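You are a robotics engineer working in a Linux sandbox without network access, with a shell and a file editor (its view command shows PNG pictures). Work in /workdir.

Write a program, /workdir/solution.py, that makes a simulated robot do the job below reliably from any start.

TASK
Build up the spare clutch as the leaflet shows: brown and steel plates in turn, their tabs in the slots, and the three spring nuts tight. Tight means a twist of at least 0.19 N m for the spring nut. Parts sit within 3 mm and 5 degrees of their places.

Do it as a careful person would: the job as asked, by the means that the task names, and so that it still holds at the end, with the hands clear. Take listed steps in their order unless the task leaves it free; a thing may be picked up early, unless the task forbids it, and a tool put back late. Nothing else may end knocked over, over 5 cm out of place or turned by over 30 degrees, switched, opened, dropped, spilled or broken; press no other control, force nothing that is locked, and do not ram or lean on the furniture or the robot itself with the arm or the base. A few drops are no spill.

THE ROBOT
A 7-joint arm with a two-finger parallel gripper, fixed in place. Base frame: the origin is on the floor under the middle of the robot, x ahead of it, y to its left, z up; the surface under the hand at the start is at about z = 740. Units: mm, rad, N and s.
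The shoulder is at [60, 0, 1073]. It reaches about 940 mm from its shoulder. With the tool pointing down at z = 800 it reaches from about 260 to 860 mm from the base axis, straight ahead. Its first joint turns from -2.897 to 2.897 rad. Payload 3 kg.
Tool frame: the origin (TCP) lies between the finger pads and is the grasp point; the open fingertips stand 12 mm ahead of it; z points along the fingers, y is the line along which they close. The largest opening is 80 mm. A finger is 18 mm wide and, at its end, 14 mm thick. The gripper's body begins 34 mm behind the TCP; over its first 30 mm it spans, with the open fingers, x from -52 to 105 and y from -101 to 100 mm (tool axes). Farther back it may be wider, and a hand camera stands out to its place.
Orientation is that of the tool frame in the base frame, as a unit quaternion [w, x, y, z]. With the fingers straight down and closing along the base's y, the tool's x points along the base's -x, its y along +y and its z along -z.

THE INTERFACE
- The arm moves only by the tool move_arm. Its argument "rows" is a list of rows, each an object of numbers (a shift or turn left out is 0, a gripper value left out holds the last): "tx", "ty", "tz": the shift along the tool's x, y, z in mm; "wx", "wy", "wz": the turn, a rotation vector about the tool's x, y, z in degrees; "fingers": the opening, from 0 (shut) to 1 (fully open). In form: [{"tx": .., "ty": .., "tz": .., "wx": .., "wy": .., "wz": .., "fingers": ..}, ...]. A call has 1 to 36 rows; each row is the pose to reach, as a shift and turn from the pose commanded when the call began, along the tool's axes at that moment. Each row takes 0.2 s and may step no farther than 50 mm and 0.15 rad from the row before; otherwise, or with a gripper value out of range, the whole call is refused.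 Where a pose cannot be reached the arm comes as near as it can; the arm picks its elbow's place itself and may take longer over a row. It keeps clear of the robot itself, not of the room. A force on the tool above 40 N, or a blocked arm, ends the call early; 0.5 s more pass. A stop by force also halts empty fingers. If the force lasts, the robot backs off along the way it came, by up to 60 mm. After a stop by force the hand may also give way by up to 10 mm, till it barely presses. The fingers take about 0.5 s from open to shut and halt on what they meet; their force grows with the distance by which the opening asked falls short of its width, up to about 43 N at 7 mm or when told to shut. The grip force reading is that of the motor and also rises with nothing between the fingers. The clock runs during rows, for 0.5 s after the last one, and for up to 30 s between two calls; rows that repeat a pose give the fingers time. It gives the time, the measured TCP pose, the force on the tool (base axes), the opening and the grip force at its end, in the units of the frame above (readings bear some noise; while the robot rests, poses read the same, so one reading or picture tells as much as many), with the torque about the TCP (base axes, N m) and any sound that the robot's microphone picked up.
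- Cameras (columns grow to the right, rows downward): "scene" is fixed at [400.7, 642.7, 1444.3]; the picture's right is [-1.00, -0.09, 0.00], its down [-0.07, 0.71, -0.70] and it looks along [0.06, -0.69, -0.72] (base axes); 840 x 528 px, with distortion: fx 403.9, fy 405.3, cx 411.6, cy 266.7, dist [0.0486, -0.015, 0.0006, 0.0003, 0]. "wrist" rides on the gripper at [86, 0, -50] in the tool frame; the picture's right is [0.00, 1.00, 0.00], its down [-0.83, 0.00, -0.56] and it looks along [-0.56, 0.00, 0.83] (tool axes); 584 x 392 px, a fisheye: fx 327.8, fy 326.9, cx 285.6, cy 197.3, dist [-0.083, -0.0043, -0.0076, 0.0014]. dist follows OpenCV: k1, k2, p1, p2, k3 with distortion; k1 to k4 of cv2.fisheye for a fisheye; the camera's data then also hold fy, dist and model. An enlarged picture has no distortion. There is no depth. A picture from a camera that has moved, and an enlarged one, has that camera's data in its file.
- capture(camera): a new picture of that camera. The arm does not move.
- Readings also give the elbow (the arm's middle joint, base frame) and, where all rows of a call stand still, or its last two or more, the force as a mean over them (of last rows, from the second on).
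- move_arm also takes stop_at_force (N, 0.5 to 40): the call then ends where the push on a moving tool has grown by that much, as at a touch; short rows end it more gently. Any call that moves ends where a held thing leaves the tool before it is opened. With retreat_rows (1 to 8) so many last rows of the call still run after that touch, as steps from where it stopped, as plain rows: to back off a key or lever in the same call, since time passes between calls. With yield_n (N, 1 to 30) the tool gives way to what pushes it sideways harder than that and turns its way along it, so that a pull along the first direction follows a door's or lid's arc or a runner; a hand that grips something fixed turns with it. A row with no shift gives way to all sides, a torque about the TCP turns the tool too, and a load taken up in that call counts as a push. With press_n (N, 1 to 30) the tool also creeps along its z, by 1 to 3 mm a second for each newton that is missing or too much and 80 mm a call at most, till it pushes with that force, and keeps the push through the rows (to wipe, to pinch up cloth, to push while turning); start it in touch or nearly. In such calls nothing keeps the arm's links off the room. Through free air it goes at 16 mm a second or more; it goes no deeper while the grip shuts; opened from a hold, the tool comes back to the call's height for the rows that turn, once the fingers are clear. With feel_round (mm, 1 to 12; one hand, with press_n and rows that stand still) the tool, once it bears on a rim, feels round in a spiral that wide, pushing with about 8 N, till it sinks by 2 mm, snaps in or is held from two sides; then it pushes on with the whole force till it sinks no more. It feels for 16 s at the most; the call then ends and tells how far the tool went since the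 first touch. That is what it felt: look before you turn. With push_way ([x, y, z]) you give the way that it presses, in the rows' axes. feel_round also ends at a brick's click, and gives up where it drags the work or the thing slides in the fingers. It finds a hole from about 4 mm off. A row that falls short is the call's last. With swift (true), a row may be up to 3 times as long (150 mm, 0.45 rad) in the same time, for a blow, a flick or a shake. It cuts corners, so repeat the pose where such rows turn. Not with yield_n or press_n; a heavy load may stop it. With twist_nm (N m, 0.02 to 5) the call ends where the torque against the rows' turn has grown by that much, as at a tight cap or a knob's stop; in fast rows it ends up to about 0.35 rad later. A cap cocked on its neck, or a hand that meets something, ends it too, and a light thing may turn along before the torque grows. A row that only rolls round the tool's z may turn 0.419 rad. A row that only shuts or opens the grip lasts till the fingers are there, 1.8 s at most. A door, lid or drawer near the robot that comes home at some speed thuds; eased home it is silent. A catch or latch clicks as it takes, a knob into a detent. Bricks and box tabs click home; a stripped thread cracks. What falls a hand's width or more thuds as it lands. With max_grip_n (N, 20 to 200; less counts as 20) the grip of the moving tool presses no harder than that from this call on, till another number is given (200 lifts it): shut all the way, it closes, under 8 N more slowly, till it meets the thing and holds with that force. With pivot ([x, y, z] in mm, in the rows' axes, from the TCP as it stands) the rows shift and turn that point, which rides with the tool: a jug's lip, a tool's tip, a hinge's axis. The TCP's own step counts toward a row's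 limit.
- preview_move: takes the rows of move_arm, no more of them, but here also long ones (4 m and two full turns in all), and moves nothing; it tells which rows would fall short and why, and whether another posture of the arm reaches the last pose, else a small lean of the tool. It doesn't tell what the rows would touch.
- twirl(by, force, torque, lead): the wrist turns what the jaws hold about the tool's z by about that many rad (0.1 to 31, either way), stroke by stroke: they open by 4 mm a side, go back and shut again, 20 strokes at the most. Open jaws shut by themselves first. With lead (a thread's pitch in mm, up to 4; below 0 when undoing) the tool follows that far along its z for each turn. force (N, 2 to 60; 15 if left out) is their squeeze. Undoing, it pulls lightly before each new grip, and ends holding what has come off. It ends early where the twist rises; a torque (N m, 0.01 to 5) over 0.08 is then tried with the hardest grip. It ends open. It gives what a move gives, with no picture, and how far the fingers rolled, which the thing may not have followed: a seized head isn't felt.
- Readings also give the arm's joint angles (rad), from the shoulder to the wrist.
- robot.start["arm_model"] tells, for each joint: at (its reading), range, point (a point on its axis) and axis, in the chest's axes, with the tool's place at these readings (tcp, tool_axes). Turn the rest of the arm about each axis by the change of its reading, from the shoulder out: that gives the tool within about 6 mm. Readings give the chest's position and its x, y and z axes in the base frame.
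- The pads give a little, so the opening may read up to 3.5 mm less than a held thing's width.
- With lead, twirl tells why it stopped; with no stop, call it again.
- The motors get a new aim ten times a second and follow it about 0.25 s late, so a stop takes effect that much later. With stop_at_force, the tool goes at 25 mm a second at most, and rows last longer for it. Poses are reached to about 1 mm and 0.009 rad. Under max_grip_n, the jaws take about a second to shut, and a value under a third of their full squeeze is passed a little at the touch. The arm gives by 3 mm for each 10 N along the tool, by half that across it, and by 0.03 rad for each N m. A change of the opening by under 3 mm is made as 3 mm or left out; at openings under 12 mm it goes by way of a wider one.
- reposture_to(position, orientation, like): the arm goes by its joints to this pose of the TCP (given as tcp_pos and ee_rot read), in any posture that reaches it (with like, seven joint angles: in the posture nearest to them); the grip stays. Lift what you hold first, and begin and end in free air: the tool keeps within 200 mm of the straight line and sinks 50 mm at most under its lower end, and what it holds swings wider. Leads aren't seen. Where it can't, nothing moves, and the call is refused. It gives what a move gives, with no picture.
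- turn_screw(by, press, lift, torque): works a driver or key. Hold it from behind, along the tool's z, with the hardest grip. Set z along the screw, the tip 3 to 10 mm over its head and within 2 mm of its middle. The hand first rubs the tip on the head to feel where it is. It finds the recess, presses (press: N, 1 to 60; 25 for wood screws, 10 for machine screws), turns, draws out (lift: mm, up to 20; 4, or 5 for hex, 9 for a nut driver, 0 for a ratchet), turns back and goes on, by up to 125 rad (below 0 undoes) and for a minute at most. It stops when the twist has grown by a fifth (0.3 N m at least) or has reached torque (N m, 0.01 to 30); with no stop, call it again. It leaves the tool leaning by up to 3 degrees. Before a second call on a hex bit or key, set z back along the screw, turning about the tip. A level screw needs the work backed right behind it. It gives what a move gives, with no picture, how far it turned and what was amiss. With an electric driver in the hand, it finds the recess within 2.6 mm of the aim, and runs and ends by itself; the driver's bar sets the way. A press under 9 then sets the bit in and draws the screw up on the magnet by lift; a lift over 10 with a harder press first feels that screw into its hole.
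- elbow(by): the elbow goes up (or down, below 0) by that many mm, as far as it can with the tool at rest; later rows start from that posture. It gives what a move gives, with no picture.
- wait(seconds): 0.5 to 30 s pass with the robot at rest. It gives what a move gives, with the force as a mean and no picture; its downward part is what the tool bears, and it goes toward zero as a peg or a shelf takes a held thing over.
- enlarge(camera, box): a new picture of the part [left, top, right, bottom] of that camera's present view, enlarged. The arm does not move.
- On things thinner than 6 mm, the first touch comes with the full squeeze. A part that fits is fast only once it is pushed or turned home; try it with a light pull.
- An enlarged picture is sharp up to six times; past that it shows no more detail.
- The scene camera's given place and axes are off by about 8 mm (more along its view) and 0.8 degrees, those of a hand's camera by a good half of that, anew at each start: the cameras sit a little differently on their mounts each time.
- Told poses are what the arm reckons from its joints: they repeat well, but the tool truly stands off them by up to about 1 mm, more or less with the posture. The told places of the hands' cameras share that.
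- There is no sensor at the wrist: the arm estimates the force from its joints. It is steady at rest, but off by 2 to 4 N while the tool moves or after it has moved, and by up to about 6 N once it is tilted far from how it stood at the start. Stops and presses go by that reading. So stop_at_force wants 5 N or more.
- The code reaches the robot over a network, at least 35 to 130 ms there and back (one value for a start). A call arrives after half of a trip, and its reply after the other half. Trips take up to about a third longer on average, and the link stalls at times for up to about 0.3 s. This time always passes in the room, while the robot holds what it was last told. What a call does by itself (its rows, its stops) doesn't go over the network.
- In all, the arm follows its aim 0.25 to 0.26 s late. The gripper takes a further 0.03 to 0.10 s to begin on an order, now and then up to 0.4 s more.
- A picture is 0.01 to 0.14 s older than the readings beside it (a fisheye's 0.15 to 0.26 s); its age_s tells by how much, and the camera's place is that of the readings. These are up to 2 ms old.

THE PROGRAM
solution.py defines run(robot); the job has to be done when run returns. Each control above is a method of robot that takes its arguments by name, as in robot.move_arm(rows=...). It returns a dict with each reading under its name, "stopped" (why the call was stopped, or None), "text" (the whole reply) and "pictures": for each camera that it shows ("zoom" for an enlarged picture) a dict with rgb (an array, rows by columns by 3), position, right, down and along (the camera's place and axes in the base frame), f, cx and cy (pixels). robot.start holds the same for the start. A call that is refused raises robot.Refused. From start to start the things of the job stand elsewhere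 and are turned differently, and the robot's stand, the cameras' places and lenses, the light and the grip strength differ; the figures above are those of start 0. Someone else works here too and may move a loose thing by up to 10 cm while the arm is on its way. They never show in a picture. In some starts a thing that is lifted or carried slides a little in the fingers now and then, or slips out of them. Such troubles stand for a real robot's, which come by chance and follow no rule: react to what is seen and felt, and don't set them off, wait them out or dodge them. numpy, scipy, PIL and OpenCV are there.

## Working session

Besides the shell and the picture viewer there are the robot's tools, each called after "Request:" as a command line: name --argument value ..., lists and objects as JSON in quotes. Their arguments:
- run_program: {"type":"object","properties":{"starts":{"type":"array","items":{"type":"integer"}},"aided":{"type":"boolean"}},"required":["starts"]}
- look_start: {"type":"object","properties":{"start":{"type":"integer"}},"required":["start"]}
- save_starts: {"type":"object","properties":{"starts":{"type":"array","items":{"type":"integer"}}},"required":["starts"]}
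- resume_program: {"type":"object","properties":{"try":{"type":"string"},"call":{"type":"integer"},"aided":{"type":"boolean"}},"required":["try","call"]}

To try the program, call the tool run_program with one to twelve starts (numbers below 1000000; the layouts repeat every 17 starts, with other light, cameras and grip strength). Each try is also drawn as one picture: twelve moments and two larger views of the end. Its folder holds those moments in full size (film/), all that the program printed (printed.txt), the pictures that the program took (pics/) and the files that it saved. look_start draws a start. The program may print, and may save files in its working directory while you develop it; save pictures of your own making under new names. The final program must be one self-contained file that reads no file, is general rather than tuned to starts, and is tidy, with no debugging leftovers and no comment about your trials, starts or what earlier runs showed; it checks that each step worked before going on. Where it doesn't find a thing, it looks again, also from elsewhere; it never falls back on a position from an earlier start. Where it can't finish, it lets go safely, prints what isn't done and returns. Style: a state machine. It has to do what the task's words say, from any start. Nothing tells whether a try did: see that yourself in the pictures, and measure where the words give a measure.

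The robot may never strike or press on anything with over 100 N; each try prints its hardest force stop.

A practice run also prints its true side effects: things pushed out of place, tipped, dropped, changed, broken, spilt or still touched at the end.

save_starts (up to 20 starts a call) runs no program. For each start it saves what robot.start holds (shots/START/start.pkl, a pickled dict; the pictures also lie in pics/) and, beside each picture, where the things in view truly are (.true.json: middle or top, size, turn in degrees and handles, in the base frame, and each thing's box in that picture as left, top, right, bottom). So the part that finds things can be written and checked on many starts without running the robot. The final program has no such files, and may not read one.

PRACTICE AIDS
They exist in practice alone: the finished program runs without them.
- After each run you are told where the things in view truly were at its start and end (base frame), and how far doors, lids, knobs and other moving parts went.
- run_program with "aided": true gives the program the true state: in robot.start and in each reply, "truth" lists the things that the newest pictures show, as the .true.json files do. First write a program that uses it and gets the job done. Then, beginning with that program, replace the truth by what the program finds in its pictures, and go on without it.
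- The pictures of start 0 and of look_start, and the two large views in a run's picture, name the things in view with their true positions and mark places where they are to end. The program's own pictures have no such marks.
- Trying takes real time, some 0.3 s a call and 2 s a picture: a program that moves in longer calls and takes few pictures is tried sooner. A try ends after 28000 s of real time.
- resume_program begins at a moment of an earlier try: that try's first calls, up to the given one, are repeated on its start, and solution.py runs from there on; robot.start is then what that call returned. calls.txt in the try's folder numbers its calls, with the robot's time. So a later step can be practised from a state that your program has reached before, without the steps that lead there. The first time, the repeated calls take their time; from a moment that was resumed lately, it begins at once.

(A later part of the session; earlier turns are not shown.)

Request:
run_program --starts '[29,17,18,19,20,21,22,23]' --aided true

```text
start 29: the program ran to its end; ended at 1354 s after 608 calls; force stops 0; side effects: none; picture: runs/020_start29/film.png
truly, at the start (base frame, mm): clutch basket middle [581.0, -3.0, 785.0], turned 12.0 degrees; brown friction plate middle [428.0, 218.0, 758.0], turned -86.0 degrees; steel clutch plate middle [418.0, 364.0, 758.0], turned -86.0 degrees; brown friction plate middle [564.0, 374.0, 758.0], turned -86.0 degrees; steel clutch plate middle [574.0, 228.0, 758.0], turned -86.0 degrees; brown friction plate middle [590.0, -343.0, 758.0], turned -90.0 degrees; clutch pusher middle [534.0, -276.0, 756.0], turned -120.0 degrees; pressure plate middle [634.0, -189.0, 767.0], turned -61.0 degrees; red clutch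 spring middle [664.0, -291.0, 758.0], turned 94.0 degrees; red clutch spring middle [355.0, -133.0, 749.0], turned 77.0 degrees; red clutch spring middle [493.0, -417.0, 758.0], turned 145.0 degrees; spring nut middle [461.0, -251.0, 754.0], turned 66.0 degrees; spring nut middle [477.0, -348.0, 754.0], turned 61.0 degrees; spring nut middle [402.0, -123.0, 754.0], turned -42.0 degrees; yellow nut driver middle [397.0, -303.0, 764.0], turned -90.0 degrees; clutch spring board middle [515.0, -268.0, 750.0], turned -90.0 degrees
truly, at the end (base frame, mm): clutch basket middle [580.0, -3.0, 785.0], turned 12.0 degrees; brown friction plate middle [581.0, -4.0, 785.0], turned -168.0 degrees; steel clutch plate middle [580.0, -4.0, 792.0], turned -168.0 degrees; brown friction plate middle [581.0, -3.0, 795.0], turned -168.0 degrees; brown friction plate middle [580.0, -3.0, 790.0], turned 12.0 degrees; pressure plate middle [581.0, -4.0, 806.0], turned 12.0 degrees; red clutch spring middle [601.0, -10.0, 809.0], turned 77.0 degrees; red clutch spring middle [564.0, -19.0, 809.0], turned 91.0 degrees; red clutch spring middle [576.0, 18.0, 809.0], turned -99.0 degrees; spring nut middle [601.0, -10.0, 823.0], turned 116.0 degrees; spring nut middle [576.0, 18.0, 823.0], turned 144.0 degrees; spring nut middle [564.0, -18.0, 823.0], turned -2.0 degrees; clutch leaflet middle [823.0, 9.0, 873.0], turned -91.0 degrees; clutch plate board middle [496.0, 296.0, 748.0], turned -86.0 degrees; clutch spring board middle [515.0, -268.0, 750.0], turned -90.0 degrees; yellow nut driver middle [397.0, -303.0, 764.0], turned -90.0 degrees
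v159 q 0.83 [581.5  -2.7 784.2] tilt 0.0 yaw -167.7 err [1.5 0.3 0.2] tilt 0 yaw 12.0
    #133 nut nut v160 q 0.78 [577.   19.2 823.7] tilt 0.2 yaw -122.4 err [1.  1.2 0. ] tilt 0 yaw 147.0
      nut at [-0.31 -0.35 39.42] yaw -2.4
      stroke False 9.4 [-1.9 -0.4  0.5] [576.1  19.  837.8] [0.27, 0.1, -0.09] yaw -62.1
[103] screw step 13 call 547 t 1201 cpu 94
    #134 basket basket v161 q 0.83 [581.3  -2.8 784. ] tilt 0.0 yaw -167.7 err [ 1.3  1.2 -0. ] tilt 0 yaw 12.0
    #135 nut nut v162 q 0.77 [576.7  18.9 823. ] tilt 0.1 yaw -121.4 err [ 0.7  0.9 -0.6] tilt 0 yaw -92.0
      nut at [-0.2  -0.22 39.04] yaw -1.4
      stroke False 9.4 [-0.2  1.5  0.7] [576.3  18.7 837.9] [-0.2, 0.22, -0.04] yaw 13.0
[105] screw step 13 call 556 t 1223 cpu 95
    #136 basket basket v163 q 0.82 [581.4  -2.9 784. ] tilt 0.1 yaw -167.7 err [1.4 1.1 0. ] tilt 0 yaw 12.0
    #137 nut nut v164 q 0.83 [576.9  18.9 822.4] tilt 0.3 yaw -166.7 err [ 0.9  0.9 -0.3] tilt 0 yaw 103.0
      nut at [-0.31 -0.34 38.36] yaw 13.3
      stroke True 9.4 [-0.3 -0.2  0.4] [576.2  18.8 837.5] [0.13, -0.1, -0.09] yaw -46.8
      stroke True 9.4 [-2.5  0.3  0.4] [576.2  19.2 837.2] [0.12, 0.09, -0.18] yaw -47.1
      stroke True 9.2 [-2.3  0.3 -0.5] [576.1  19.  837.7] [0.12, 0.01, -0.2] yaw -47.1
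      stroke True 9.2 [-3.2  1.9  0.2] [576.3  18.9 837.4] [-0.04, -0.17, -0.1] yaw -47.1
[107] screw step 13 call 577 t 1278 cpu 96
    #138 basket basket v165 q 0.81 [581.2  -2.8 784.3] tilt 0.1 yaw -167.7 err [1.2 1.2 0.3] tilt 0 yaw 12.0
    #139 nut nut v166 q 0.81 [576.6  19.  820.3] tilt 0.1 yaw -166.2 err [ 0.6  1.  -0.4] tilt 0 yaw -137.0
      nut at [-0.16 -0.26 35.99] yaw 13.8
      stroke True 9.4 [-1.9 -2.4 -2.6] [576.7  18.8 834.3] [0.18, -0.19, -0.08] yaw -46.2
      stroke True 9.4 [ 1.4 -1.9 -4.7] [576.4  18.9 834.7] [-0.11, 0.13, -0.1] yaw -46.2
      stroke True 9.4 [-0.1 -4.4 -4.2] [576.1  18.9 834.5] [0.4, 0.11, -0.15] yaw -46.2
      stroke False 9.2 [-0.3 -0.3 -0.1] [576.4  18.8 835.2] [0.06, 0.04, 0.03] yaw 112.4
[109] screw step 13 call 598 t 1333 cpu 96
    #140 basket basket v167 q 0.83 [581.4  -2.7 784. ] tilt 0.1 yaw -167.7 err [ 1.4  0.3 -0. ] tilt 0 yaw 12.0
    #141 nut nut v168 q 0.72 [576.7  19.  817.9] tilt 0.1 yaw -125.0 err [0.7 1.  0.2] tilt 0 yaw 145.0
      nut at [-0.01 -0.12 33.87] yaw -5.0
      tighten True 10.3 [-1.7 -2.6 -0.3] [0.24, -0.31, -0.02] 32.2 yaw 97.0
[111] finish step 13 call 607 t 1351 cpu 97
The clutch is built and its three nuts are tight.

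start 17: the program ran to its end; ended at 1312 s after 594 calls; force stops 0; side effects: none; picture: runs/020_start17/film.png
truly, at the start (base frame, mm): clutch basket middle [573.0, -10.0, 785.0], turned -180.0 degrees; brown friction plate middle [405.0, 204.0, 758.0], turned -79.0 degrees; steel clutch plate middle [376.0, 347.0, 758.0], turned -79.0 degrees; brown friction plate middle [519.0, 375.0, 758.0], turned -79.0 degrees; steel clutch plate middle [548.0, 232.0, 758.0], turned -79.0 degrees; brown friction plate middle [590.0, -343.0, 758.0], turned -90.0 degrees; clutch pusher middle [591.0, -349.0, 756.0], turned -95.0 degrees; pressure plate middle [636.0, -199.0, 767.0], turned 97.0 degrees; red clutch spring middle [367.0, -141.0, 758.0], turned 73.0 degrees; red clutch spring middle [513.0, -133.0, 758.0], turned -79.0 degrees; red clutch spring middle [523.0, -428.0, 749.0], turned 24.0 degrees; spring nut middle [428.0, -136.0, 754.0], turned -56.0 degrees; spring nut middle [466.0, -359.0, 754.0], turned 66.0 degrees; spring nut middle [450.0, -210.0, 754.0], turned 104.0 degrees; yellow nut driver middle [397.0, -303.0, 764.0], turned -90.0 degrees; clutch spring board middle [515.0, -268.0, 750.0], turned -90.0 degrees
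truly, at the end (base frame, mm): clutch basket middle [573.0, -10.0, 785.0], turned -180.0 degrees; brown friction plate middle [573.0, -10.0, 795.0], turned 180.0 degrees; pressure plate middle [573.0, -10.0, 806.0], turned 60.0 degrees; red clutch spring middle [553.0, 2.0, 809.0], turned 35.0 degrees; red clutch spring middle [591.0, 1.0, 809.0], turned -64.0 degrees; red clutch spring middle [573.0, -32.0, 809.0], turned 143.0 degrees; spring nut middle [592.0, 1.0, 823.0], turned 27.0 degrees; spring nut middle [573.0, -32.0, 823.0], turned 129.0 degrees; spring nut middle [554.0, 1.0, 823.0], turned 176.0 degrees; clutch leaflet middle [822.0, 43.0, 873.0], turned -89.0 degrees; clutch spring board middle [515.0, -268.0, 750.0], turned -90.0 degrees; yellow nut driver middle [397.0, -303.0, 764.0], turned -90.0 degrees; clutch plate board middle [462.0, 289.0, 748.0], turned -79.0 degrees
.01, -0.05] yaw -74.4
      stroke True 9.2 [ 3.  -2.9 -0.7] [572.2 -33.4 839. ] [-0.25, 0.04, -0.12] yaw -74.6
[102] screw step 13 call 542 t 1193 cpu 85
    #122 basket basket v154 q 0.81 [572.2 -10.7 783.8] tilt 0.0 yaw 0.1 err [ 0.2 -0.7 -0.2] tilt 0 yaw -180.0
    #123 nut nut v155 q 0.72 [572.2 -32.6 821.1] tilt 0.2 yaw 45.5 err [ 0.2 -0.7 -0.6] tilt 0 yaw -104.0
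      nut at [-0.01  0.07 37.29] yaw -14.5
      stroke True 9.2 [-3.4 -1.7  0.3] [572.1 -32.6 836.8] [-0.14, -0.16, 0.0] yaw -74.4
      stroke True 9.2 [ 0.8 -2.3 -1.3] [572.1 -32.6 836.8] [-0.05, 0.1, -0.12] yaw -74.6
      stroke True 8.9 [-0.3 -2.6 -1.2] [572.2 -32.6 836.9] [0.1, 0.09, -0.17] yaw -74.7
      stroke True 9.2 [ 0.  -0.6 -0.2] [572.2 -32.3 837. ] [-0.34, 0.26, -0.01] yaw -74.9
[104] screw step 13 call 563 t 1247 cpu 86
    #124 basket basket v156 q 0.81 [572.2 -10.7 783.7] tilt 0.0 yaw 0.1 err [-0.8 -0.7 -0.3] tilt 0 yaw -180.0
    #125 nut nut v157 q 0.76 [572.6 -32.3 818. ] tilt 0.2 yaw 45.7 err [-0.4 -0.3 -0.7] tilt 0 yaw 16.0
      nut at [ 0.31  0.35 34.3 ] yaw -14.3
      tighten True 9.2 [ 0.4 -0.4  0.6] [0.1, 0.06, 0.05] 39.1 yaw 88.1
      tighten True 9.2 [ 0.5 -1.  -1.2] [-0.09, 0.2, 0.02] 39.0 yaw 70.0
      tighten True 9.2 [0.8 0.4 0.3] [-0.17, 0.22, -0.03] 38.5 yaw 51.7
      tighten True 9.2 [-0.7 -0.1 -1.8] [-0.04, 0.0, 0.1] 39.0 yaw 33.8
      tighten True 9.2 [-0.6 -0.9 -0.3] [-0.06, 0.05, 0.11] 39.0 yaw 15.9
      tighten True 9.2 [ 0.2  0.5 -1.1] [-0.25, 0.11, -0.1] 39.2 yaw -2.2
      tighten True 9.2 [-0.1 -0.9 -0.5] [-0.23, 0.07, 0.06] 38.6 yaw -19.9
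      tighten True 9.2 [ 1.3 -1.4 -1. ] [-0.08, 0.26, -0.08] 39.1 yaw -37.9
[106] screw step 13 call 579 t 1280 cpu 87
    #126 basket basket v158 q 0.81 [572.5 -10.7 783.5] tilt 0.0 yaw 0.1 err [-0.5 -0.7 -0.5] tilt 0 yaw -180.0
    #127 nut nut v159 q 0.76 [572.7 -32.4 817.5] tilt 0.2 yaw 22.3 err [-0.3 -0.5 -1.2] tilt 0 yaw -128.0
      nut at [ 0.19  0.21 33.98] yaw 22.3
      tighten True 9.2 [-0.9 -2.4 -0.7] [-0.14, 0.1, 0.06] 39.1 yaw 64.1
      tighten True 9.2 [-3.3 -4.3 -1.9] [-0.02, -0.15, 0.06] 38.9 yaw 46.2
      tighten True 9.2 [-3.7 -0.2 -0.4] [0.0, 0.24, 0.17] 39.2 yaw 28.2
      tighten True 9.2 [-3.7  2.3 -0.7] [-0.26, 0.03, 0.0] 39.4 yaw 10.2
      tighten True 9.5 [-0.6  1.5  0.5] [-0.15, 0.15, -0.05] 38.3 yaw -7.8
      tighten True 9.7 [ 0.  -0.2 -0.7] [-0.11, -0.11, 0.28] 38.6 yaw -25.7
[108] finish step 13 call 593 t 1308 cpu 87
The clutch is built and its three nuts are tight.

start 18: the program ran to its end; ended at 340 s after 117 calls; force stops 0; side effects: none; picture: runs/020_start18/film.png
truly, at the start (base frame, mm): clutch basket middle [494.0, 490.0, 785.0], turned -47.0 degrees; brown friction plate middle [180.0, 499.0, 758.0], turned -49.0 degrees; steel clutch plate middle [85.0, 609.0, 758.0], turned -49.0 degrees; brown friction plate middle [195.0, 705.0, 758.0], turned -49.0 degrees; steel clutch plate middle [291.0, 594.0, 758.0], turned -49.0 degrees; brown friction plate middle [751.0, 204.0, 758.0], turned -52.0 degrees; clutch pusher middle [796.0, 298.0, 748.0], turned -71.0 degrees; pressure plate middle [659.0, 275.0, 767.0], turned 107.0 degrees; red clutch spring middle [685.0, 149.0, 758.0], turned 46.0 degrees; red clutch spring middle [584.0, 354.0, 758.0], turned 173.0 degrees; red clutch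 spring middle [610.0, 160.0, 758.0], turned -5.0 degrees; spring nut middle [470.0, 224.0, 754.0], turned 79.0 degrees; spring nut middle [706.0, 116.0, 754.0], turned 141.0 degrees; spring nut middle [468.0, 310.0, 745.0], turned -97.0 degrees; yellow nut driver middle [574.0, 116.0, 764.0], turned -52.0 degrees; clutch spring board middle [646.0, 217.0, 750.0], turned -52.0 degrees
truly, at the end (base frame, mm): clutch basket middle [494.0, 490.0, 785.0], turned -47.0 degrees; brown friction plate middle [180.0, 499.0, 758.0], turned -49.0 degrees; steel clutch plate middle [85.0, 609.0, 758.0], turned -49.0 degrees; brown friction plate middle [195.0, 705.0, 758.0], turned -49.0 degrees; steel clutch plate middle [291.0, 594.0, 758.0], turned -49.0 degrees; brown friction plate middle [751.0, 204.0, 758.0], turned -52.0 degrees; clutch pusher middle [788.0, 291.0, 747.0], turned -78.0 degrees; pressure plate middle [659.0, 275.0, 767.0], turned 107.0 degrees; red clutch spring middle [685.0, 149.0, 758.0], turned 46.0 degrees; red clutch spring middle [584.0, 354.0, 758.0], turned 173.0 degrees; red clutch spring middle [610.0, 160.0, 758.0], turned -5.0 degrees; spring nut middle [470.0, 224.0, 754.0], turned 79.0 degrees; spring nut middle [706.0, 116.0, 754.0], turned 141.0 degrees; spring nut middle [468.0, 310.0, 745.0], turned -97.0 degrees; clutch spring board middle [646.0, 217.0, 750.0], turned -52.0 degrees; clutch leaflet middle [695.0, 571.0, 873.0], turned -46.0 degrees
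te', [196.0, 705.0, 757.0], 0), ('brown plate', [751.0, 204.0, 757.0], 0), ('steel plate', [85.0, 609.0, 756.0], 0), ('steel plate', [291.0, 594.0, 757.0], 1), ('spring', [610.0, 160.0, 758.0], 1), ('spring', [684.0, 149.0, 758.0], 2), ('spring', [585.0, 354.0, 759.0], 2), ('nut', [705.0, 116.0, 749.0], 2), ('nut', [468.0, 310.0, 739.0], 1), ('nut', [470.0, 223.0, 749.0], 0), ('pusher', [791.0, 290.0, 749.0], 48)]
[9] inspect step 0 call 69 t 190 cpu 32
    #2 inspect pusher v31 q 0.76 [790.3 290.5 749.1] tilt 46.3 yaw 0.0 err [ 0.2 -0.6  0.4] tilt 46 yaw -78.0
Setback: there is no way to take the pusher.
[10] recover step 0 call 73 t 202 cpu 38
[12] inspect step 0 call 75 t 211 cpu 38
    #3 inspect pusher v33 q 0.74 [790.4 290.5 749. ] tilt 46.4 yaw 0.0 err [ 0.3 -0.6  0.2] tilt 46 yaw -78.0
Setback: there is no way to take the pusher.
[13] recover step 0 call 79 t 220 cpu 45
[15] inspect step 0 call 81 t 229 cpu 45
    #4 inspect pusher v35 q 0.77 [790.6 290.5 748.7] tilt 46.3 yaw 0.0 err [ 0.5 -0.6 -0. ] tilt 46 yaw -78.0
Setback: there is no way to take the pusher.
[16] recover step 0 call 85 t 238 cpu 51
[18] inspect step 0 call 87 t 247 cpu 51
    #5 inspect pusher v37 q 0.78 [790.4 290.6 748.8] tilt 46.2 yaw -0.0 err [ 0.3 -0.5  0.1] tilt 46 yaw -78.0
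Setback: there is no way to take the pusher.
[19] recover step 0 call 91 t 256 cpu 57
[21] inspect step 0 call 93 t 265 cpu 57
    #6 inspect pusher v39 q 0.73 [790.4 290.5 749.1] tilt 46.4 yaw 0.0 err [ 0.3 -0.6  0.4] tilt 46 yaw -78.0
Setback: there is no way to take the pusher.
[22] recover step 0 call 97 t 274 cpu 63
[24] inspect step 0 call 99 t 284 cpu 63
    #7 inspect pusher v41 q 0.71 [790.5 290.5 748.6] tilt 46.3 yaw 0.0 err [ 0.4 -0.6 -0.1] tilt 46 yaw -78.0
Setback: there is no way to take the pusher.
[25] recover step 0 call 103 t 293 cpu 70
[27] inspect step 0 call 105 t 302 cpu 70
    #8 inspect pusher v43 q 0.76 [790.5 290.5 748.6] tilt 46.2 yaw 0.0 err [ 0.4 -0.6 -0.1] tilt 46 yaw -78.0
Setback: there is no way to take the pusher.
[28] recover step 0 call 109 t 311 cpu 76
[30] inspect step 0 call 111 t 320 cpu 76
    #9 inspect pusher v45 q 0.71 [790.5 290.6 748.9] tilt 46.3 yaw 0.0 err [ 0.4 -0.5  0.2] tilt 46 yaw -78.0
Setback: there is no way to take the pusher.
[31] give_up step 0 call 115 t 330 cpu 82
Not done: 0 of 3 nuts are tight; still to be fitted: pusher, brown plate, steel plate, brown plate, steel plate, brown plate, pressure plate, spring, spring, spring, nut, nut, nut.

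start 19: the program ran to its end; ended at 1284 s after 581 calls; force stops 0; side effects: none; picture: runs/020_start19/film.png
truly, at the start (base frame, mm): clutch basket middle [625.0, 416.0, 785.0], turned -47.0 degrees; brown friction plate middle [407.0, 453.0, 758.0], turned -43.0 degrees; steel clutch plate middle [301.0, 552.0, 758.0], turned -43.0 degrees; brown friction plate middle [401.0, 659.0, 758.0], turned -43.0 degrees; steel clutch plate middle [507.0, 559.0, 758.0], turned -43.0 degrees; brown friction plate middle [872.0, 175.0, 758.0], turned -45.0 degrees; clutch pusher middle [861.0, 260.0, 756.0], turned -25.0 degrees; pressure plate middle [791.0, 333.0, 765.0], turned -32.0 degrees; red clutch spring middle [910.0, 78.0, 747.0], turned 49.0 degrees; red clutch spring middle [809.0, 44.0, 758.0], turned -60.0 degrees; red clutch spring middle [694.0, 172.0, 758.0], turned -108.0 degrees; spring nut middle [745.0, 179.0, 754.0], turned -163.0 degrees; spring nut middle [590.0, 189.0, 754.0], turned 110.0 degrees; spring nut middle [670.0, 304.0, 745.0], turned 83.0 degrees; clutch plate board middle [404.0, 556.0, 748.0], turned -43.0 degrees
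truly, at the end (base frame, mm): clutch basket middle [624.0, 416.0, 785.0], turned -47.0 degrees; brown friction plate middle [624.0, 416.0, 790.0], turned -107.0 degrees; brown friction plate middle [624.0, 415.0, 795.0], turned 73.0 degrees; pressure plate middle [623.0, 415.0, 806.0], turned 73.0 degrees; red clutch spring middle [640.0, 430.0, 809.0], turned 19.0 degrees; red clutch spring middle [629.0, 394.0, 809.0], turned 12.0 degrees; red clutch spring middle [602.0, 422.0, 809.0], turned -175.0 degrees; spring nut middle [640.0, 431.0, 823.0], turned -159.0 degrees; spring nut middle [629.0, 394.0, 823.0], turned 173.0 degrees; spring nut middle [603.0, 422.0, 823.0], turned 8.0 degrees; clutch leaflet middle [800.0, 573.0, 873.0], turned -44.0 degrees; clutch plate board middle [404.0, 556.0, 748.0], turned -43.0 degrees; clutch spring board middle [766.0, 175.0, 750.0], turned -45.0 degrees; yellow nut driver middle [707.0, 67.0, 764.0], turned -45.0 degrees
40. ] [0.01, 0.17, -0.01] yaw -61.7
[97] screw step 13 call 528 t 1162 cpu 102
    #121 basket basket v151 q 0.83 [624.6 415.6 785.5] tilt 0.0 yaw 133.0 err [ 0.6 -0.4  1.5] tilt 0 yaw -47.0
    #122 nut nut v152 q 0.78 [640.6 430.7 822.8] tilt 0.2 yaw 179.0 err [ 0.7 -0.4  1.2] tilt 0 yaw -31.0
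      nut at [ 0.06  0.01 37.3 ] yaw -1.0
      stroke True 9.4 [ 0.1  1.  -3.3] [640.6 430.4 836.8] [-0.02, -0.04, 0.16] yaw -60.9
      stroke True 9.4 [ 1.4  0.8 -1.8] [640.5 430.5 837.5] [-0.23, 0.03, 0.06] yaw -60.9
      stroke True 9.2 [-0.4  1.2 -2. ] [640.4 430.6 837.9] [-0.14, -0.11, 0.13] yaw -60.9
      stroke True 9.2 [ 2.4 -0.3 -2.6] [640.4 430.8 837.5] [0.01, 0.04, -0.04] yaw -61.0
[99] screw step 13 call 549 t 1218 cpu 103
    #123 basket basket v153 q 0.81 [624.7 415.4 785.5] tilt 0.0 yaw 133.1 err [ 0.7 -0.6  1.5] tilt 0 yaw -47.0
    #124 nut nut v154 q 0.76 [640.8 430.8 819.7] tilt 0.2 yaw 179.6 err [ 0.8 -0.2  1. ] tilt 0 yaw 89.0
      nut at [ 0.22 -0.28 34.22] yaw -0.4
      tighten True 9.4 [-0.2 -1.6 -0.4] [-0.2, 0.04, 0.36] 36.0 yaw 101.7
      tighten True 9.4 [-1.7 -1.   0. ] [-0.13, -0.16, 0.24] 36.0 yaw 83.4
      tighten True 9.4 [-1.  -1.7 -1. ] [0.05, 0.0, 0.15] 36.1 yaw 65.5
      tighten True 9.4 [-0.4 -1.9 -0.9] [-0.2, 0.0, 0.27] 35.8 yaw 47.4
      tighten True 9.4 [ 0.3 -1.8 -1.6] [-0.18, 0.06, 0.16] 36.4 yaw 29.4
      tighten True 9.4 [-0.7  0.7 -1. ] [-0.27, 0.11, 0.24] 35.8 yaw 11.1
      tighten True 9.4 [ 0.6  2.4 -2.1] [-0.1, 0.06, 0.27] 35.6 yaw -6.7
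      tighten True 9.4 [-2.3  0.4 -1.7] [0.03, 0.03, 0.18] 36.4 yaw -24.5
[101] screw step 13 call 565 t 1251 cpu 104
    #125 basket basket v155 q 0.81 [624.6 415.7 785.5] tilt 0.0 yaw 133.1 err [ 0.6 -0.3  1.5] tilt 0 yaw -47.0
    #126 nut nut v156 q 0.75 [640.6 431.  819.4] tilt 0.3 yaw 156.4 err [0.6 0.  0.7] tilt 0 yaw -54.0
      nut at [ 0.24 -0.17 33.88] yaw -23.6
      tighten True 9.4 [ 0.9  1.  -1.7] [-0.04, -0.07, 0.18] 35.8 yaw 138.3
      tighten True 9.4 [0.8 1.1 0.6] [-0.1, 0.11, 0.21] 36.0 yaw 120.7
      tighten True 9.4 [ 0.1  0.7 -1.6] [0.01, -0.14, 0.15] 36.4 yaw 102.3
      tighten True 9.4 [ 0.4 -0.3 -0.5] [0.0, 0.06, 0.19] 36.0 yaw 84.5
      tighten True 9.4 [ 3.4  2.1 -1.5] [-0.31, 0.1, 0.25] 36.2 yaw 66.6
      tighten True 9.4 [-0.1  1.7 -0.5] [-0.13, -0.12, 0.34] 36.1 yaw 48.7
      tighten True 10.3 [ 1.3  1.1 -1.6] [0.04, 0.03, 0.34] 35.9 yaw 30.4
[103] finish step 13 call 580 t 1281 cpu 105
The clutch is built and its three nuts are tight.

start 20: the program ran to its end; ended at 1322 s after 602 calls; force stops 0; side effects: none; picture: runs/020_start20/film.png
truly, at the start (base frame, mm): clutch basket middle [502.0, 494.0, 785.0], turned -48.0 degrees; brown friction plate middle [259.0, 534.0, 758.0], turned -45.0 degrees; steel clutch plate middle [156.0, 637.0, 758.0], turned -45.0 degrees; brown friction plate middle [260.0, 740.0, 758.0], turned -45.0 degrees; steel clutch plate middle [363.0, 636.0, 758.0], turned -45.0 degrees; brown friction plate middle [765.0, 281.0, 759.0], turned -45.0 degrees; clutch pusher middle [441.0, 320.0, 747.0], turned 31.0 degrees; pressure plate middle [861.0, 260.0, 760.0], turned 133.0 degrees; red clutch spring middle [651.0, 209.0, 758.0], turned -115.0 degrees; red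 clutch spring middle [593.0, 368.0, 758.0], turned -166.0 degrees; red clutch spring middle [671.0, 264.0, 758.0], turned 122.0 degrees; spring nut middle [557.0, 301.0, 754.0], turned -137.0 degrees; spring nut middle [495.0, 220.0, 749.0], turned 123.0 degrees; spring nut middle [622.0, 440.0, 754.0], turned -17.0 degrees; yellow nut driver middle [601.0, 173.0, 764.0], turned -45.0 degrees
truly, at the end (base frame, mm): clutch basket middle [501.0, 494.0, 785.0], turned -48.0 degrees; brown friction plate middle [502.0, 494.0, 795.0], turned -48.0 degrees; pressure plate middle [502.0, 493.0, 806.0], turned -168.0 degrees; red clutch spring middle [517.0, 508.0, 809.0], turned -116.0 degrees; red clutch spring middle [481.0, 500.0, 809.0], turned 3.0 degrees; red clutch spring middle [507.0, 472.0, 809.0], turned 167.0 degrees; spring nut middle [506.0, 472.0, 823.0], turned -133.0 degrees; spring nut middle [518.0, 508.0, 823.0], turned 165.0 degrees; spring nut middle [480.0, 500.0, 823.0], turned 50.0 degrees; clutch leaflet middle [653.0, 708.0, 873.0], turned -48.0 degrees; clutch spring board middle [660.0, 281.0, 750.0], turned -45.0 degrees; clutch plate board middle [260.0, 637.0, 748.0], turned -45.0 degrees; yellow nut driver middle [601.0, 173.0, 764.0], turned -45.0 degrees
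.76 [501.3 494.  784.3] tilt 0.0 yaw 132.1 err [0.3 0.  0.3] tilt 0 yaw -48.0
    #123 check nut v151 q 0.66 [517.6 508.7 824.6] tilt 0.6 yaw -170.0 err [-0.4  0.6  1. ] tilt 0 yaw 162.0
      check off 0.31 askew 0.58 [-0.08  0.06  0.29]
[102] screw step 13 call 537 t 1166 cpu 88
    #124 basket basket v152 q 0.81 [501.4 493.6 784.2] tilt 0.0 yaw 132.2 err [ 0.4 -0.4  0.2] tilt 0 yaw -48.0
    #125 nut nut v153 q 0.79 [517.6 508.4 824.2] tilt 0.2 yaw -168.3 err [-0.4  0.4  0.5] tilt 0 yaw 162.0
      nut at [ 0.07  0.06 39.93] yaw 11.7
      stroke True 9.7 [ 1.2 -0.1  1.9] [517.5 508.5 839.3] [-0.02, -0.07, 0.23] yaw -48.3
      stroke True 9.7 [ 0.4 -0.7  1.1] [517.5 508.5 839.1] [0.25, -0.17, 0.27] yaw -48.3
      stroke True 9.2 [ 0.8 -0.2  2.7] [517.6 508.7 839.6] [-0.16, 0.01, 0.16] yaw -48.4
      stroke True 9.2 [ 0.1 -0.7  2.4] [517.5 508.8 839.4] [0.01, -0.27, 0.1] yaw -48.3
[104] screw step 13 call 558 t 1217 cpu 89
    #126 basket basket v154 q 0.79 [501.5 494.  783.9] tilt 0.0 yaw 132.2 err [ 0.5 -0.  -0.1] tilt 0 yaw -48.0
    #127 nut nut v155 q 0.81 [517.7 509.1 821.1] tilt 0.2 yaw 131.9 err [-0.3  0.1 -0.6] tilt 0 yaw -78.0
      nut at [ 0.34 -0.12 37.13] yaw 11.9
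      stroke True 9.7 [ 0.3 -0.1  2.3] [517.8 508.8 836. ] [0.21, -0.17, 0.14] yaw -47.6
      stroke True 9.7 [-2.8 -0.5  1.9] [517.2 509.1 836.2] [0.02, -0.06, 0.26] yaw -47.9
      stroke True 9.5 [-1.1 -1.3  2.4] [517.5 508.5 836. ] [0.09, 0.19, 0.01] yaw -48.0
      stroke True 9.2 [-1.1 -3.9  1. ] [517.3 508.9 836.5] [0.19, 0.14, 0.14] yaw -48.2
[106] screw step 13 call 579 t 1272 cpu 90
    #128 basket basket v156 q 0.79 [501.5 494.  784.1] tilt 0.0 yaw 132.1 err [ 0.5 -0.   0.1] tilt 0 yaw -48.0
    #129 nut nut v157 q 0.77 [517.7 508.4 819.2] tilt 0.2 yaw 132.1 err [-0.3  0.4  0.5] tilt 0 yaw 42.0
      nut at [-0.13  0.33 35.03] yaw 12.1
      stroke True 9.7 [ 0.6 -0.1  1.9] [517.9 508.3 833.8] [0.04, 0.05, 0.24] yaw -47.6
      stroke False 9.5 [1.4 0.7 2.6] [517.6 507.7 835.4] [0.06, 0.21, 0.33] yaw 68.7
[108] screw step 13 call 592 t 1304 cpu 91
    #130 basket basket v158 q 0.77 [501.5 493.9 784.2] tilt 0.0 yaw 132.1 err [ 0.5 -0.1  0.2] tilt 0 yaw -48.0
    #131 nut nut v159 q 0.71 [517.7 508.7 818.2] tilt 0.1 yaw 135.2 err [-0.2  0.7  0.6] tilt 0 yaw 166.0
      nut at [ 0.06  0.03 34.01] yaw 15.2
      tighten True 10.5 [0.4 1.2 1.8] [0.01, 0.03, 0.15] 23.3 yaw 117.3
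[110] finish step 13 call 601 t 1319 cpu 91
The clutch is built and its three nuts are tight.

start 21: the program ran to its end; ended at 1431 s after 666 calls; force stops 0; side effects: none; picture: runs/020_start21/film.png
truly, at the start (base frame, mm): clutch basket middle [505.0, 526.0, 785.0], turned -136.0 degrees; brown friction plate middle [318.0, 600.0, 758.0], turned -42.0 degrees; steel clutch plate middle [210.0, 698.0, 758.0], turned -42.0 degrees; brown friction plate middle [308.0, 806.0, 758.0], turned -42.0 degrees; steel clutch plate middle [416.0, 708.0, 758.0], turned -42.0 degrees; brown friction plate middle [790.0, 262.0, 758.0], turned -53.0 degrees; clutch pusher middle [794.0, 274.0, 756.0], turned -111.0 degrees; pressure plate middle [702.0, 380.0, 767.0], turned -53.0 degrees; red clutch spring middle [749.0, 164.0, 758.0], turned -94.0 degrees; red clutch spring middle [503.0, 306.0, 758.0], turned 165.0 degrees; red clutch spring middle [712.0, 525.0, 749.0], turned -54.0 degrees; spring nut middle [681.0, 191.0, 754.0], turned -58.0 degrees; spring nut middle [581.0, 328.0, 754.0], turned -33.0 degrees; spring nut middle [631.0, 326.0, 754.0], turned -2.0 degrees
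truly, at the end (base frame, mm): clutch basket middle [505.0, 525.0, 785.0], turned -136.0 degrees; brown friction plate middle [505.0, 525.0, 785.0], turned -135.0 degrees; brown friction plate middle [505.0, 525.0, 795.0], turned -135.0 degrees; pressure plate middle [505.0, 525.0, 806.0], turned -15.0 degrees; red clutch spring middle [521.0, 510.0, 809.0], turned -6.0 degrees; red clutch spring middle [483.0, 520.0, 809.0], turned 101.0 degrees; red clutch spring middle [511.0, 547.0, 809.0], turned 128.0 degrees; spring nut middle [520.0, 510.0, 823.0], turned -9.0 degrees; spring nut middle [511.0, 546.0, 823.0], turned -4.0 degrees; spring nut middle [484.0, 520.0, 823.0], turned -39.0 degrees; clutch leaflet middle [706.0, 726.0, 873.0], turned -42.0 degrees; clutch plate board middle [313.0, 703.0, 748.0], turned -42.0 degrees; clutch spring board middle [685.0, 277.0, 750.0], turned -53.0 degrees; yellow nut driver middle [612.0, 178.0, 764.0], turned -53.0 degrees
526.  783.3] tilt 0.0 yaw 44.6 err [-0.9  1.  -0.7] tilt 0 yaw -135.0
    #142 check nut v178 q 0.75 [519.4 510.4 823.4] tilt 0.3 yaw 74.6 err [-0.6  0.3 -0.2] tilt 0 yaw -15.0
      check off 0.14 askew 0.33 [-0.05  0.11  0.09]
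[119] screw step 13 call 601 t 1279 cpu 96
    #143 basket basket v179 q 0.80 [504.1 525.9 783.4] tilt 0.1 yaw 44.5 err [-0.9  0.9 -0.6] tilt 0 yaw -135.0
    #144 nut nut v180 q 0.74 [519.5 510.3 823.5] tilt 0.1 yaw 74.7 err [-0.5  0.3 -0.1] tilt 0 yaw -15.0
      nut at [-0.01  0.07 40.13] yaw 14.7
      stroke True 9.6 [2.4 0.4 0.4] [519.7 510.1 837.5] [0.05, -0.29, 0.02] yaw -45.6
      stroke True 9.6 [ 1.7 -1.1 -1.2] [519.7 510.  837.3] [0.06, -0.52, -0.04] yaw -45.8
      stroke True 9.6 [ 1.8 -2.4 -3.5] [520.2 509.4 837.6] [-0.11, -0.33, 0.1] yaw -45.6
      stroke True 9.3 [ 2.2 -4.  -0.7] [520.  509.8 838. ] [0.1, -0.32, 0.03] yaw -45.5
[121] screw step 13 call 622 t 1328 cpu 97
    #145 basket basket v181 q 0.79 [504.3 526.  783.4] tilt 0.1 yaw 44.5 err [-0.7  1.  -0.6] tilt 0 yaw -135.0
    #146 nut nut v182 q 0.79 [519.6 510.6 820.5] tilt 0.2 yaw 74.4 err [-0.4  0.6 -1.1] tilt 0 yaw 104.0
      nut at [ 0.16  0.32 37.1 ] yaw 14.4
      stroke True 9.6 [-1.4  1.1 -1.3] [519.8 510.2 834.8] [-0.12, -0.48, -0.09] yaw -45.5
      stroke True 9.6 [ 1.2  0.  -3.2] [519.9 510.  834.7] [0.1, -0.1, 0.14] yaw -45.5
      stroke False 9.6 [-2.4 -0.7 -0.4] [519.8 509.9 834.7] [-0.01, -0.4, -0.01] yaw 39.3
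[123] screw step 13 call 639 t 1372 cpu 98
    #147 basket basket v183 q 0.78 [504.2 526.2 783.6] tilt 0.0 yaw 44.3 err [-0.8  1.2 -0.4] tilt 0 yaw -135.0
    #148 nut nut v184 q 0.81 [519.4 510.8 818.7] tilt 0.2 yaw 39.8 err [-0.6  0.8 -1. ] tilt 0 yaw -171.0
      nut at [ 0.18  0.36 35.05] yaw -20.2
      stroke True 9.6 [-3.7 -2.  -2.1] [519.8 509.9 833.5] [-0.22, -0.48, 0.03] yaw -20.6
      stroke True 9.6 [-1.  -2.3  0.2] [519.6 510.2 833. ] [-0.19, -0.18, 0.11] yaw -20.3
      stroke False 9.9 [-0.6  0.2 -0.6] [519.5 510.4 833.7] [-0.13, -0.16, 0.17] yaw 136.0
[125] screw step 13 call 656 t 1412 cpu 98
    #149 basket basket v185 q 0.72 [504.4 526.1 783.5] tilt 0.1 yaw 44.4 err [-0.6  1.1 -0.5] tilt 0 yaw -135.0
    #150 nut nut v186 q 0.74 [519.6 510.4 817.4] tilt 0.1 yaw 81.2 err [-0.4  0.3 -0.2] tilt 0 yaw -9.0
      nut at [-0.08  0.08 33.97] yaw 21.2
      tighten True 10.6 [-0.2  0.9  1.4] [-0.1, -0.29, 0.09] 20.2 yaw 123.4
[127] finish step 13 call 665 t 1428 cpu 99
The clutch is built and its three nuts are tight.

start 22: the program ran to its end; ended at 704 s after 349 calls; force stops 0; side effects: cl press is still touched; picture: runs/020_start22/film.png
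truly, at the start (base frame, mm): clutch basket middle [407.0, 476.0, 785.0], turned -34.0 degrees; brown friction plate middle [188.0, 564.0, 758.0], turned -45.0 degrees; steel clutch plate middle [85.0, 667.0, 758.0], turned -45.0 degrees; brown friction plate middle [188.0, 770.0, 758.0], turned -45.0 degrees; steel clutch plate middle [292.0, 667.0, 758.0], turned -45.0 degrees; brown friction plate middle [695.0, 281.0, 758.0], turned -45.0 degrees; clutch pusher middle [672.0, 437.0, 748.0], turned 126.0 degrees; pressure plate middle [558.0, 323.0, 768.0], turned -99.0 degrees; red clutch spring middle [422.0, 305.0, 758.0], turned -35.0 degrees; red clutch spring middle [752.0, 217.0, 749.0], turned 163.0 degrees; red clutch spring middle [631.0, 216.0, 758.0], turned 74.0 degrees; spring nut middle [373.0, 284.0, 749.0], turned -173.0 degrees; spring nut middle [408.0, 257.0, 754.0], turned 78.0 degrees; spring nut middle [552.0, 220.0, 754.0], turned 126.0 degrees; clutch plate board middle [188.0, 667.0, 748.0], turned -45.0 degrees
truly, at the end (base frame, mm): clutch basket middle [407.0, 476.0, 785.0], turned -34.0 degrees; brown friction plate middle [406.0, 476.0, 785.0], turned -94.0 degrees; steel clutch plate middle [407.0, 476.0, 792.0], turned -94.0 degrees; brown friction plate middle [407.0, 476.0, 795.0], turned -153.0 degrees; brown friction plate middle [407.0, 476.0, 790.0], turned -94.0 degrees; clutch pusher middle [406.0, 476.0, 797.0], turned 121.0 degrees; pressure plate middle [407.0, 476.0, 863.0], turned -33.0 degrees; red clutch spring middle [422.0, 305.0, 758.0], turned -35.0 degrees; red clutch spring middle [752.0, 217.0, 749.0], turned 163.0 degrees; red clutch spring middle [631.0, 216.0, 758.0], turned 74.0 degrees; spring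 nut middle [373.0, 284.0, 749.0], turned -173.0 degrees; spring nut middle [408.0, 257.0, 754.0], turned 78.0 degrees; spring nut middle [552.0, 220.0, 754.0], turned 126.0 degrees; clutch leaflet middle [644.0, 645.0, 873.0], turned -43.0 degrees; clutch spring board middle [589.0, 281.0, 750.0], turned -45.0 degrees; clutch plate board middle [188.0, 667.0, 748.0], turned -45.0 degrees
 seated short by 4.4 [ 0.  -1.5  1. ] True
Setback: the pressure plate caught on its way to its seat.
[72] recover step 6 call 325 t 656 cpu 70
[73] fit step 6 call 327 t 659 cpu 70
      to seat: off 6.46 askew 0.20 drop 0.0 entry 35.5
    #86 held pressure plate v117 q 0.62 [407.  476.5 836.4] tilt 0.3 yaw 147.3 err [0.1 0.5 0.3] tilt 1 yaw -33.0
      moved in hand [-0.02  0.03 -0.02] [-0.1  0.  -0.1] gap 22.2
    #87 basket basket v117 q 0.68 [406.8 476.5 784.1] tilt 0.0 yaw 146.9 err [-0.2  0.5  0.1] tilt 0 yaw -34.0
      to seat: off 4.52 askew 0.49 drop 0.0 entry 35.5
    #88 held pressure plate v118 q 0.59 [406.9 476.4 832. ] tilt 0.1 yaw 146.8 err [-0.   0.4 -0.1] tilt 0 yaw -33.0
      moved in hand [ 0.    0.   -0.02] [ 0. -0. -0.] gap 22.2
      to seat: off 0.17 askew 0.16 drop 0.0 entry 35.5
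      seated short by 4.5 [-0.1 -0.3  0.9] True
Setback: the pressure plate caught on its way to its seat.
[74] recover step 6 call 333 t 670 cpu 71
[75] fit step 6 call 335 t 673 cpu 71
      to seat: off 6.96 askew 0.16 drop 0.0 entry 35.5
    #89 held pressure plate v119 q 0.61 [406.6 476.7 836. ] tilt 0.3 yaw 147.0 err [-0.3  0.8 -0.1] tilt 0 yaw -33.0
      moved in hand [-0.01 -0.01  0.02] [-0.  0.  0.] gap 22.2
    #90 basket basket v119 q 0.68 [406.8 476.5 784.1] tilt 0.0 yaw 146.8 err [-0.2  0.5  0.1] tilt 0 yaw -34.0
      to seat: off 4.14 askew 0.36 drop 0.0 entry 35.5
    #91 held pressure plate v120 q 0.59 [407.4 476.3 831.5] tilt 0.2 yaw 147.0 err [-0.5  0.4  0.4] tilt 0 yaw -33.0
      moved in hand [-0.    0.01 -0.01] [ 0.  -0.   0.1] gap 22.2
      to seat: off 0.69 askew 0.30 drop 0.0 entry 35.5
      seated short by 4.7 [ 0.3 -1.   1.4] True
Setback: the pressure plate caught on its way to its seat.
[76] recover step 6 call 341 t 684 cpu 72
[77] park step 6 call 343 t 687 cpu 72
Setback: there is no free spot for the pressure plate.
[78] recover step 6 call 343 t 687 cpu 75
[79] park step 6 call 345 t 693 cpu 75
Setback: there is no free spot for the pressure plate.
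[80] recover step 6 call 345 t 693 cpu 78
[81] park step 6 call 347 t 698 cpu 78
Setback: there is no free spot for the pressure plate.
[82] recover step 6 call 347 t 698 cpu 81
[83] park step 6 call 349 t 704 cpu 81
Setback: there is no free spot for the pressure plate.
[84] give_up step 6 call 349 t 704 cpu 84
Not done: 0 of 3 nuts are tight; still to be fitted: pressure plate, spring, spring, spring, nut, nut, nut.
Setback: there is no free spot for the pressure plate.

start 23: the program ran to its end; ended at 1229 s after 570 calls; force stops 0; side effects: none; picture: runs/020_start23/film.png
truly, at the start (base frame, mm): clutch basket middle [433.0, 429.0, 785.0], turned -36.0 degrees; brown friction plate middle [198.0, 484.0, 758.0], turned -39.0 degrees; steel clutch plate middle [85.0, 576.0, 758.0], turned -39.0 degrees; brown friction plate middle [177.0, 689.0, 758.0], turned -39.0 degrees; steel clutch plate middle [290.0, 597.0, 758.0], turned -39.0 degrees; brown friction plate middle [719.0, 204.0, 759.0], turned -45.0 degrees; clutch pusher middle [592.0, 117.0, 756.0], turned 5.0 degrees; pressure plate middle [638.0, 271.0, 768.0], turned 115.0 degrees; red clutch spring middle [626.0, 84.0, 758.0], turned -135.0 degrees; red clutch spring middle [589.0, 359.0, 758.0], turned -11.0 degrees; red clutch spring middle [624.0, 157.0, 758.0], turned -44.0 degrees; spring nut middle [475.0, 256.0, 754.0], turned -49.0 degrees; spring nut middle [405.0, 247.0, 745.0], turned -142.0 degrees; spring nut middle [482.0, 95.0, 745.0], turned -35.0 degrees; clutch plate board middle [188.0, 587.0, 748.0], turned -39.0 degrees; clutch leaflet middle [537.0, 688.0, 873.0], turned -43.0 degrees
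truly, at the end (base frame, mm): clutch basket middle [433.0, 428.0, 785.0], turned -36.0 degrees; brown friction plate middle [434.0, 428.0, 785.0], turned -96.0 degrees; brown friction plate middle [433.0, 428.0, 795.0], turned -96.0 degrees; pressure plate middle [433.0, 427.0, 806.0], turned 84.0 degrees; red clutch spring middle [446.0, 445.0, 809.0], turned -105.0 degrees; red clutch spring middle [411.0, 430.0, 809.0], turned -138.0 degrees; red clutch spring middle [443.0, 407.0, 809.0], turned 114.0 degrees; spring nut middle [412.0, 430.0, 823.0], turned 5.0 degrees; spring nut middle [442.0, 408.0, 823.0], turned 95.0 degrees; spring nut middle [446.0, 446.0, 823.0], turned -28.0 degrees; clutch leaflet middle [537.0, 688.0, 873.0], turned -43.0 degrees; clutch spring board middle [612.0, 203.0, 750.0], turned -44.0 degrees; clutch plate board middle [189.0, 587.0, 748.0], turned -39.0 degrees; yellow nut driver middle [555.0, 93.0, 764.0], turned -44.0 degrees
 call 504 t 1074 cpu 86
    #116 basket basket v147 q 0.78 [433.9 427.8 784.9] tilt 0.1 yaw 143.6 err [ 0.9 -0.2  0.9] tilt 0 yaw -36.0
    #117 nut nut v148 q 0.80 [446.8 445.5 824.9] tilt 0.3 yaw -171.1 err [0.8 0.5 1.2] tilt 0 yaw -21.0
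      nut at [ 0.16  0.14 40.02] yaw 8.9
      stroke False 9.5 [0.6 0.8 0.2] [446.9 445.3 839.8] [-0.04, 0.19, 0.14] yaw 34.2
[100] screw step 13 call 513 t 1092 cpu 87
    #118 basket basket v149 q 0.78 [434.  427.8 784.8] tilt 0.0 yaw 143.5 err [ 1.  -0.2  0.8] tilt 0 yaw -36.0
    #119 nut nut v150 q 0.75 [446.9 445.5 824.4] tilt 0.2 yaw 154.3 err [0.9 0.5 0.8] tilt 0 yaw -176.0
      nut at [ 0.17  0.11 39.65] yaw -25.7
      stroke True 9.5 [-2.   0.4 -0.1] [446.6 445.3 838.9] [0.13, 0.2, 0.13] yaw -25.9
      stroke True 9.5 [-1.8 -2.2  0.1] [446.5 445.6 839.2] [0.04, 0.32, 0.08] yaw -26.1
      stroke True 9.2 [-2.4 -3.7 -0.8] [446.5 445.7 839.2] [0.1, 0.33, 0.21] yaw -25.9
      stroke True 9.2 [-2.  -3.   0.4] [446.8 445.5 839. ] [0.15, 0.23, 0.04] yaw -26.0
[102] screw step 13 call 534 t 1144 cpu 88
    #120 basket basket v151 q 0.79 [433.9 427.8 785. ] tilt 0.0 yaw 143.4 err [ 0.9 -0.2  1. ] tilt 0 yaw -36.0
    #121 nut nut v152 q 0.72 [446.8 445.8 821.4] tilt 0.2 yaw 153.9 err [0.9 0.8 0.7] tilt 0 yaw -56.0
      nut at [ 0.32 -0.18 36.37] yaw -26.1
      stroke True 9.5 [ 2.6 -0.8  0.7] [446.7 445.7 836.6] [0.14, 0.24, 0.05] yaw -26.1
      stroke True 9.5 [ 1.7  0.5 -1. ] [446.9 445.6 835.9] [-0.14, 0.2, 0.09] yaw -25.9
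      stroke True 9.5 [ 0.2 -0.7 -0.7] [446.9 445.6 836. ] [0.14, 0.08, -0.01] yaw -25.8
      stroke True 9.2 [ 0.9 -1.4  0.1] [446.8 445.8 836.2] [0.12, 0.2, 0.14] yaw -25.9
[104] screw step 13 call 555 t 1198 cpu 89
    #122 basket basket v153 q 0.79 [434.  428.2 784.7] tilt 0.1 yaw 143.5 err [1.  0.2 0.7] tilt 0 yaw -36.0
    #123 nut nut v154 q 0.67 [446.9 445.6 819.2] tilt 0.2 yaw 154.5 err [ 0.9 -0.4  0.6] tilt 0 yaw 64.0
      nut at [-0.    0.34 34.48] yaw -25.5
      tighten True 9.5 [ 1.1 -1.   0.9] [0.16, 0.2, 0.04] 36.2 yaw 136.3
      tighten True 9.5 [1.4 0.  0.8] [0.06, 0.17, 0.22] 36.2 yaw 118.4
      tighten True 9.5 [1.4 0.2 0.7] [0.07, 0.29, 0.09] 36.4 yaw 100.6
      tighten True 9.5 [ 1.6 -0.7  0.7] [0.24, 0.29, 0.21] 36.1 yaw 82.6
      tighten True 9.5 [ 1.  -1.2  1. ] [0.1, 0.33, 0.15] 35.9 yaw 64.7
      tighten True 10.2 [-0.5  0.7  0.6] [0.02, 0.23, 0.12] 36.0 yaw 46.7
[106] finish step 13 call 569 t 1226 cpu 89
The clutch is built and its three nuts are tight.
```

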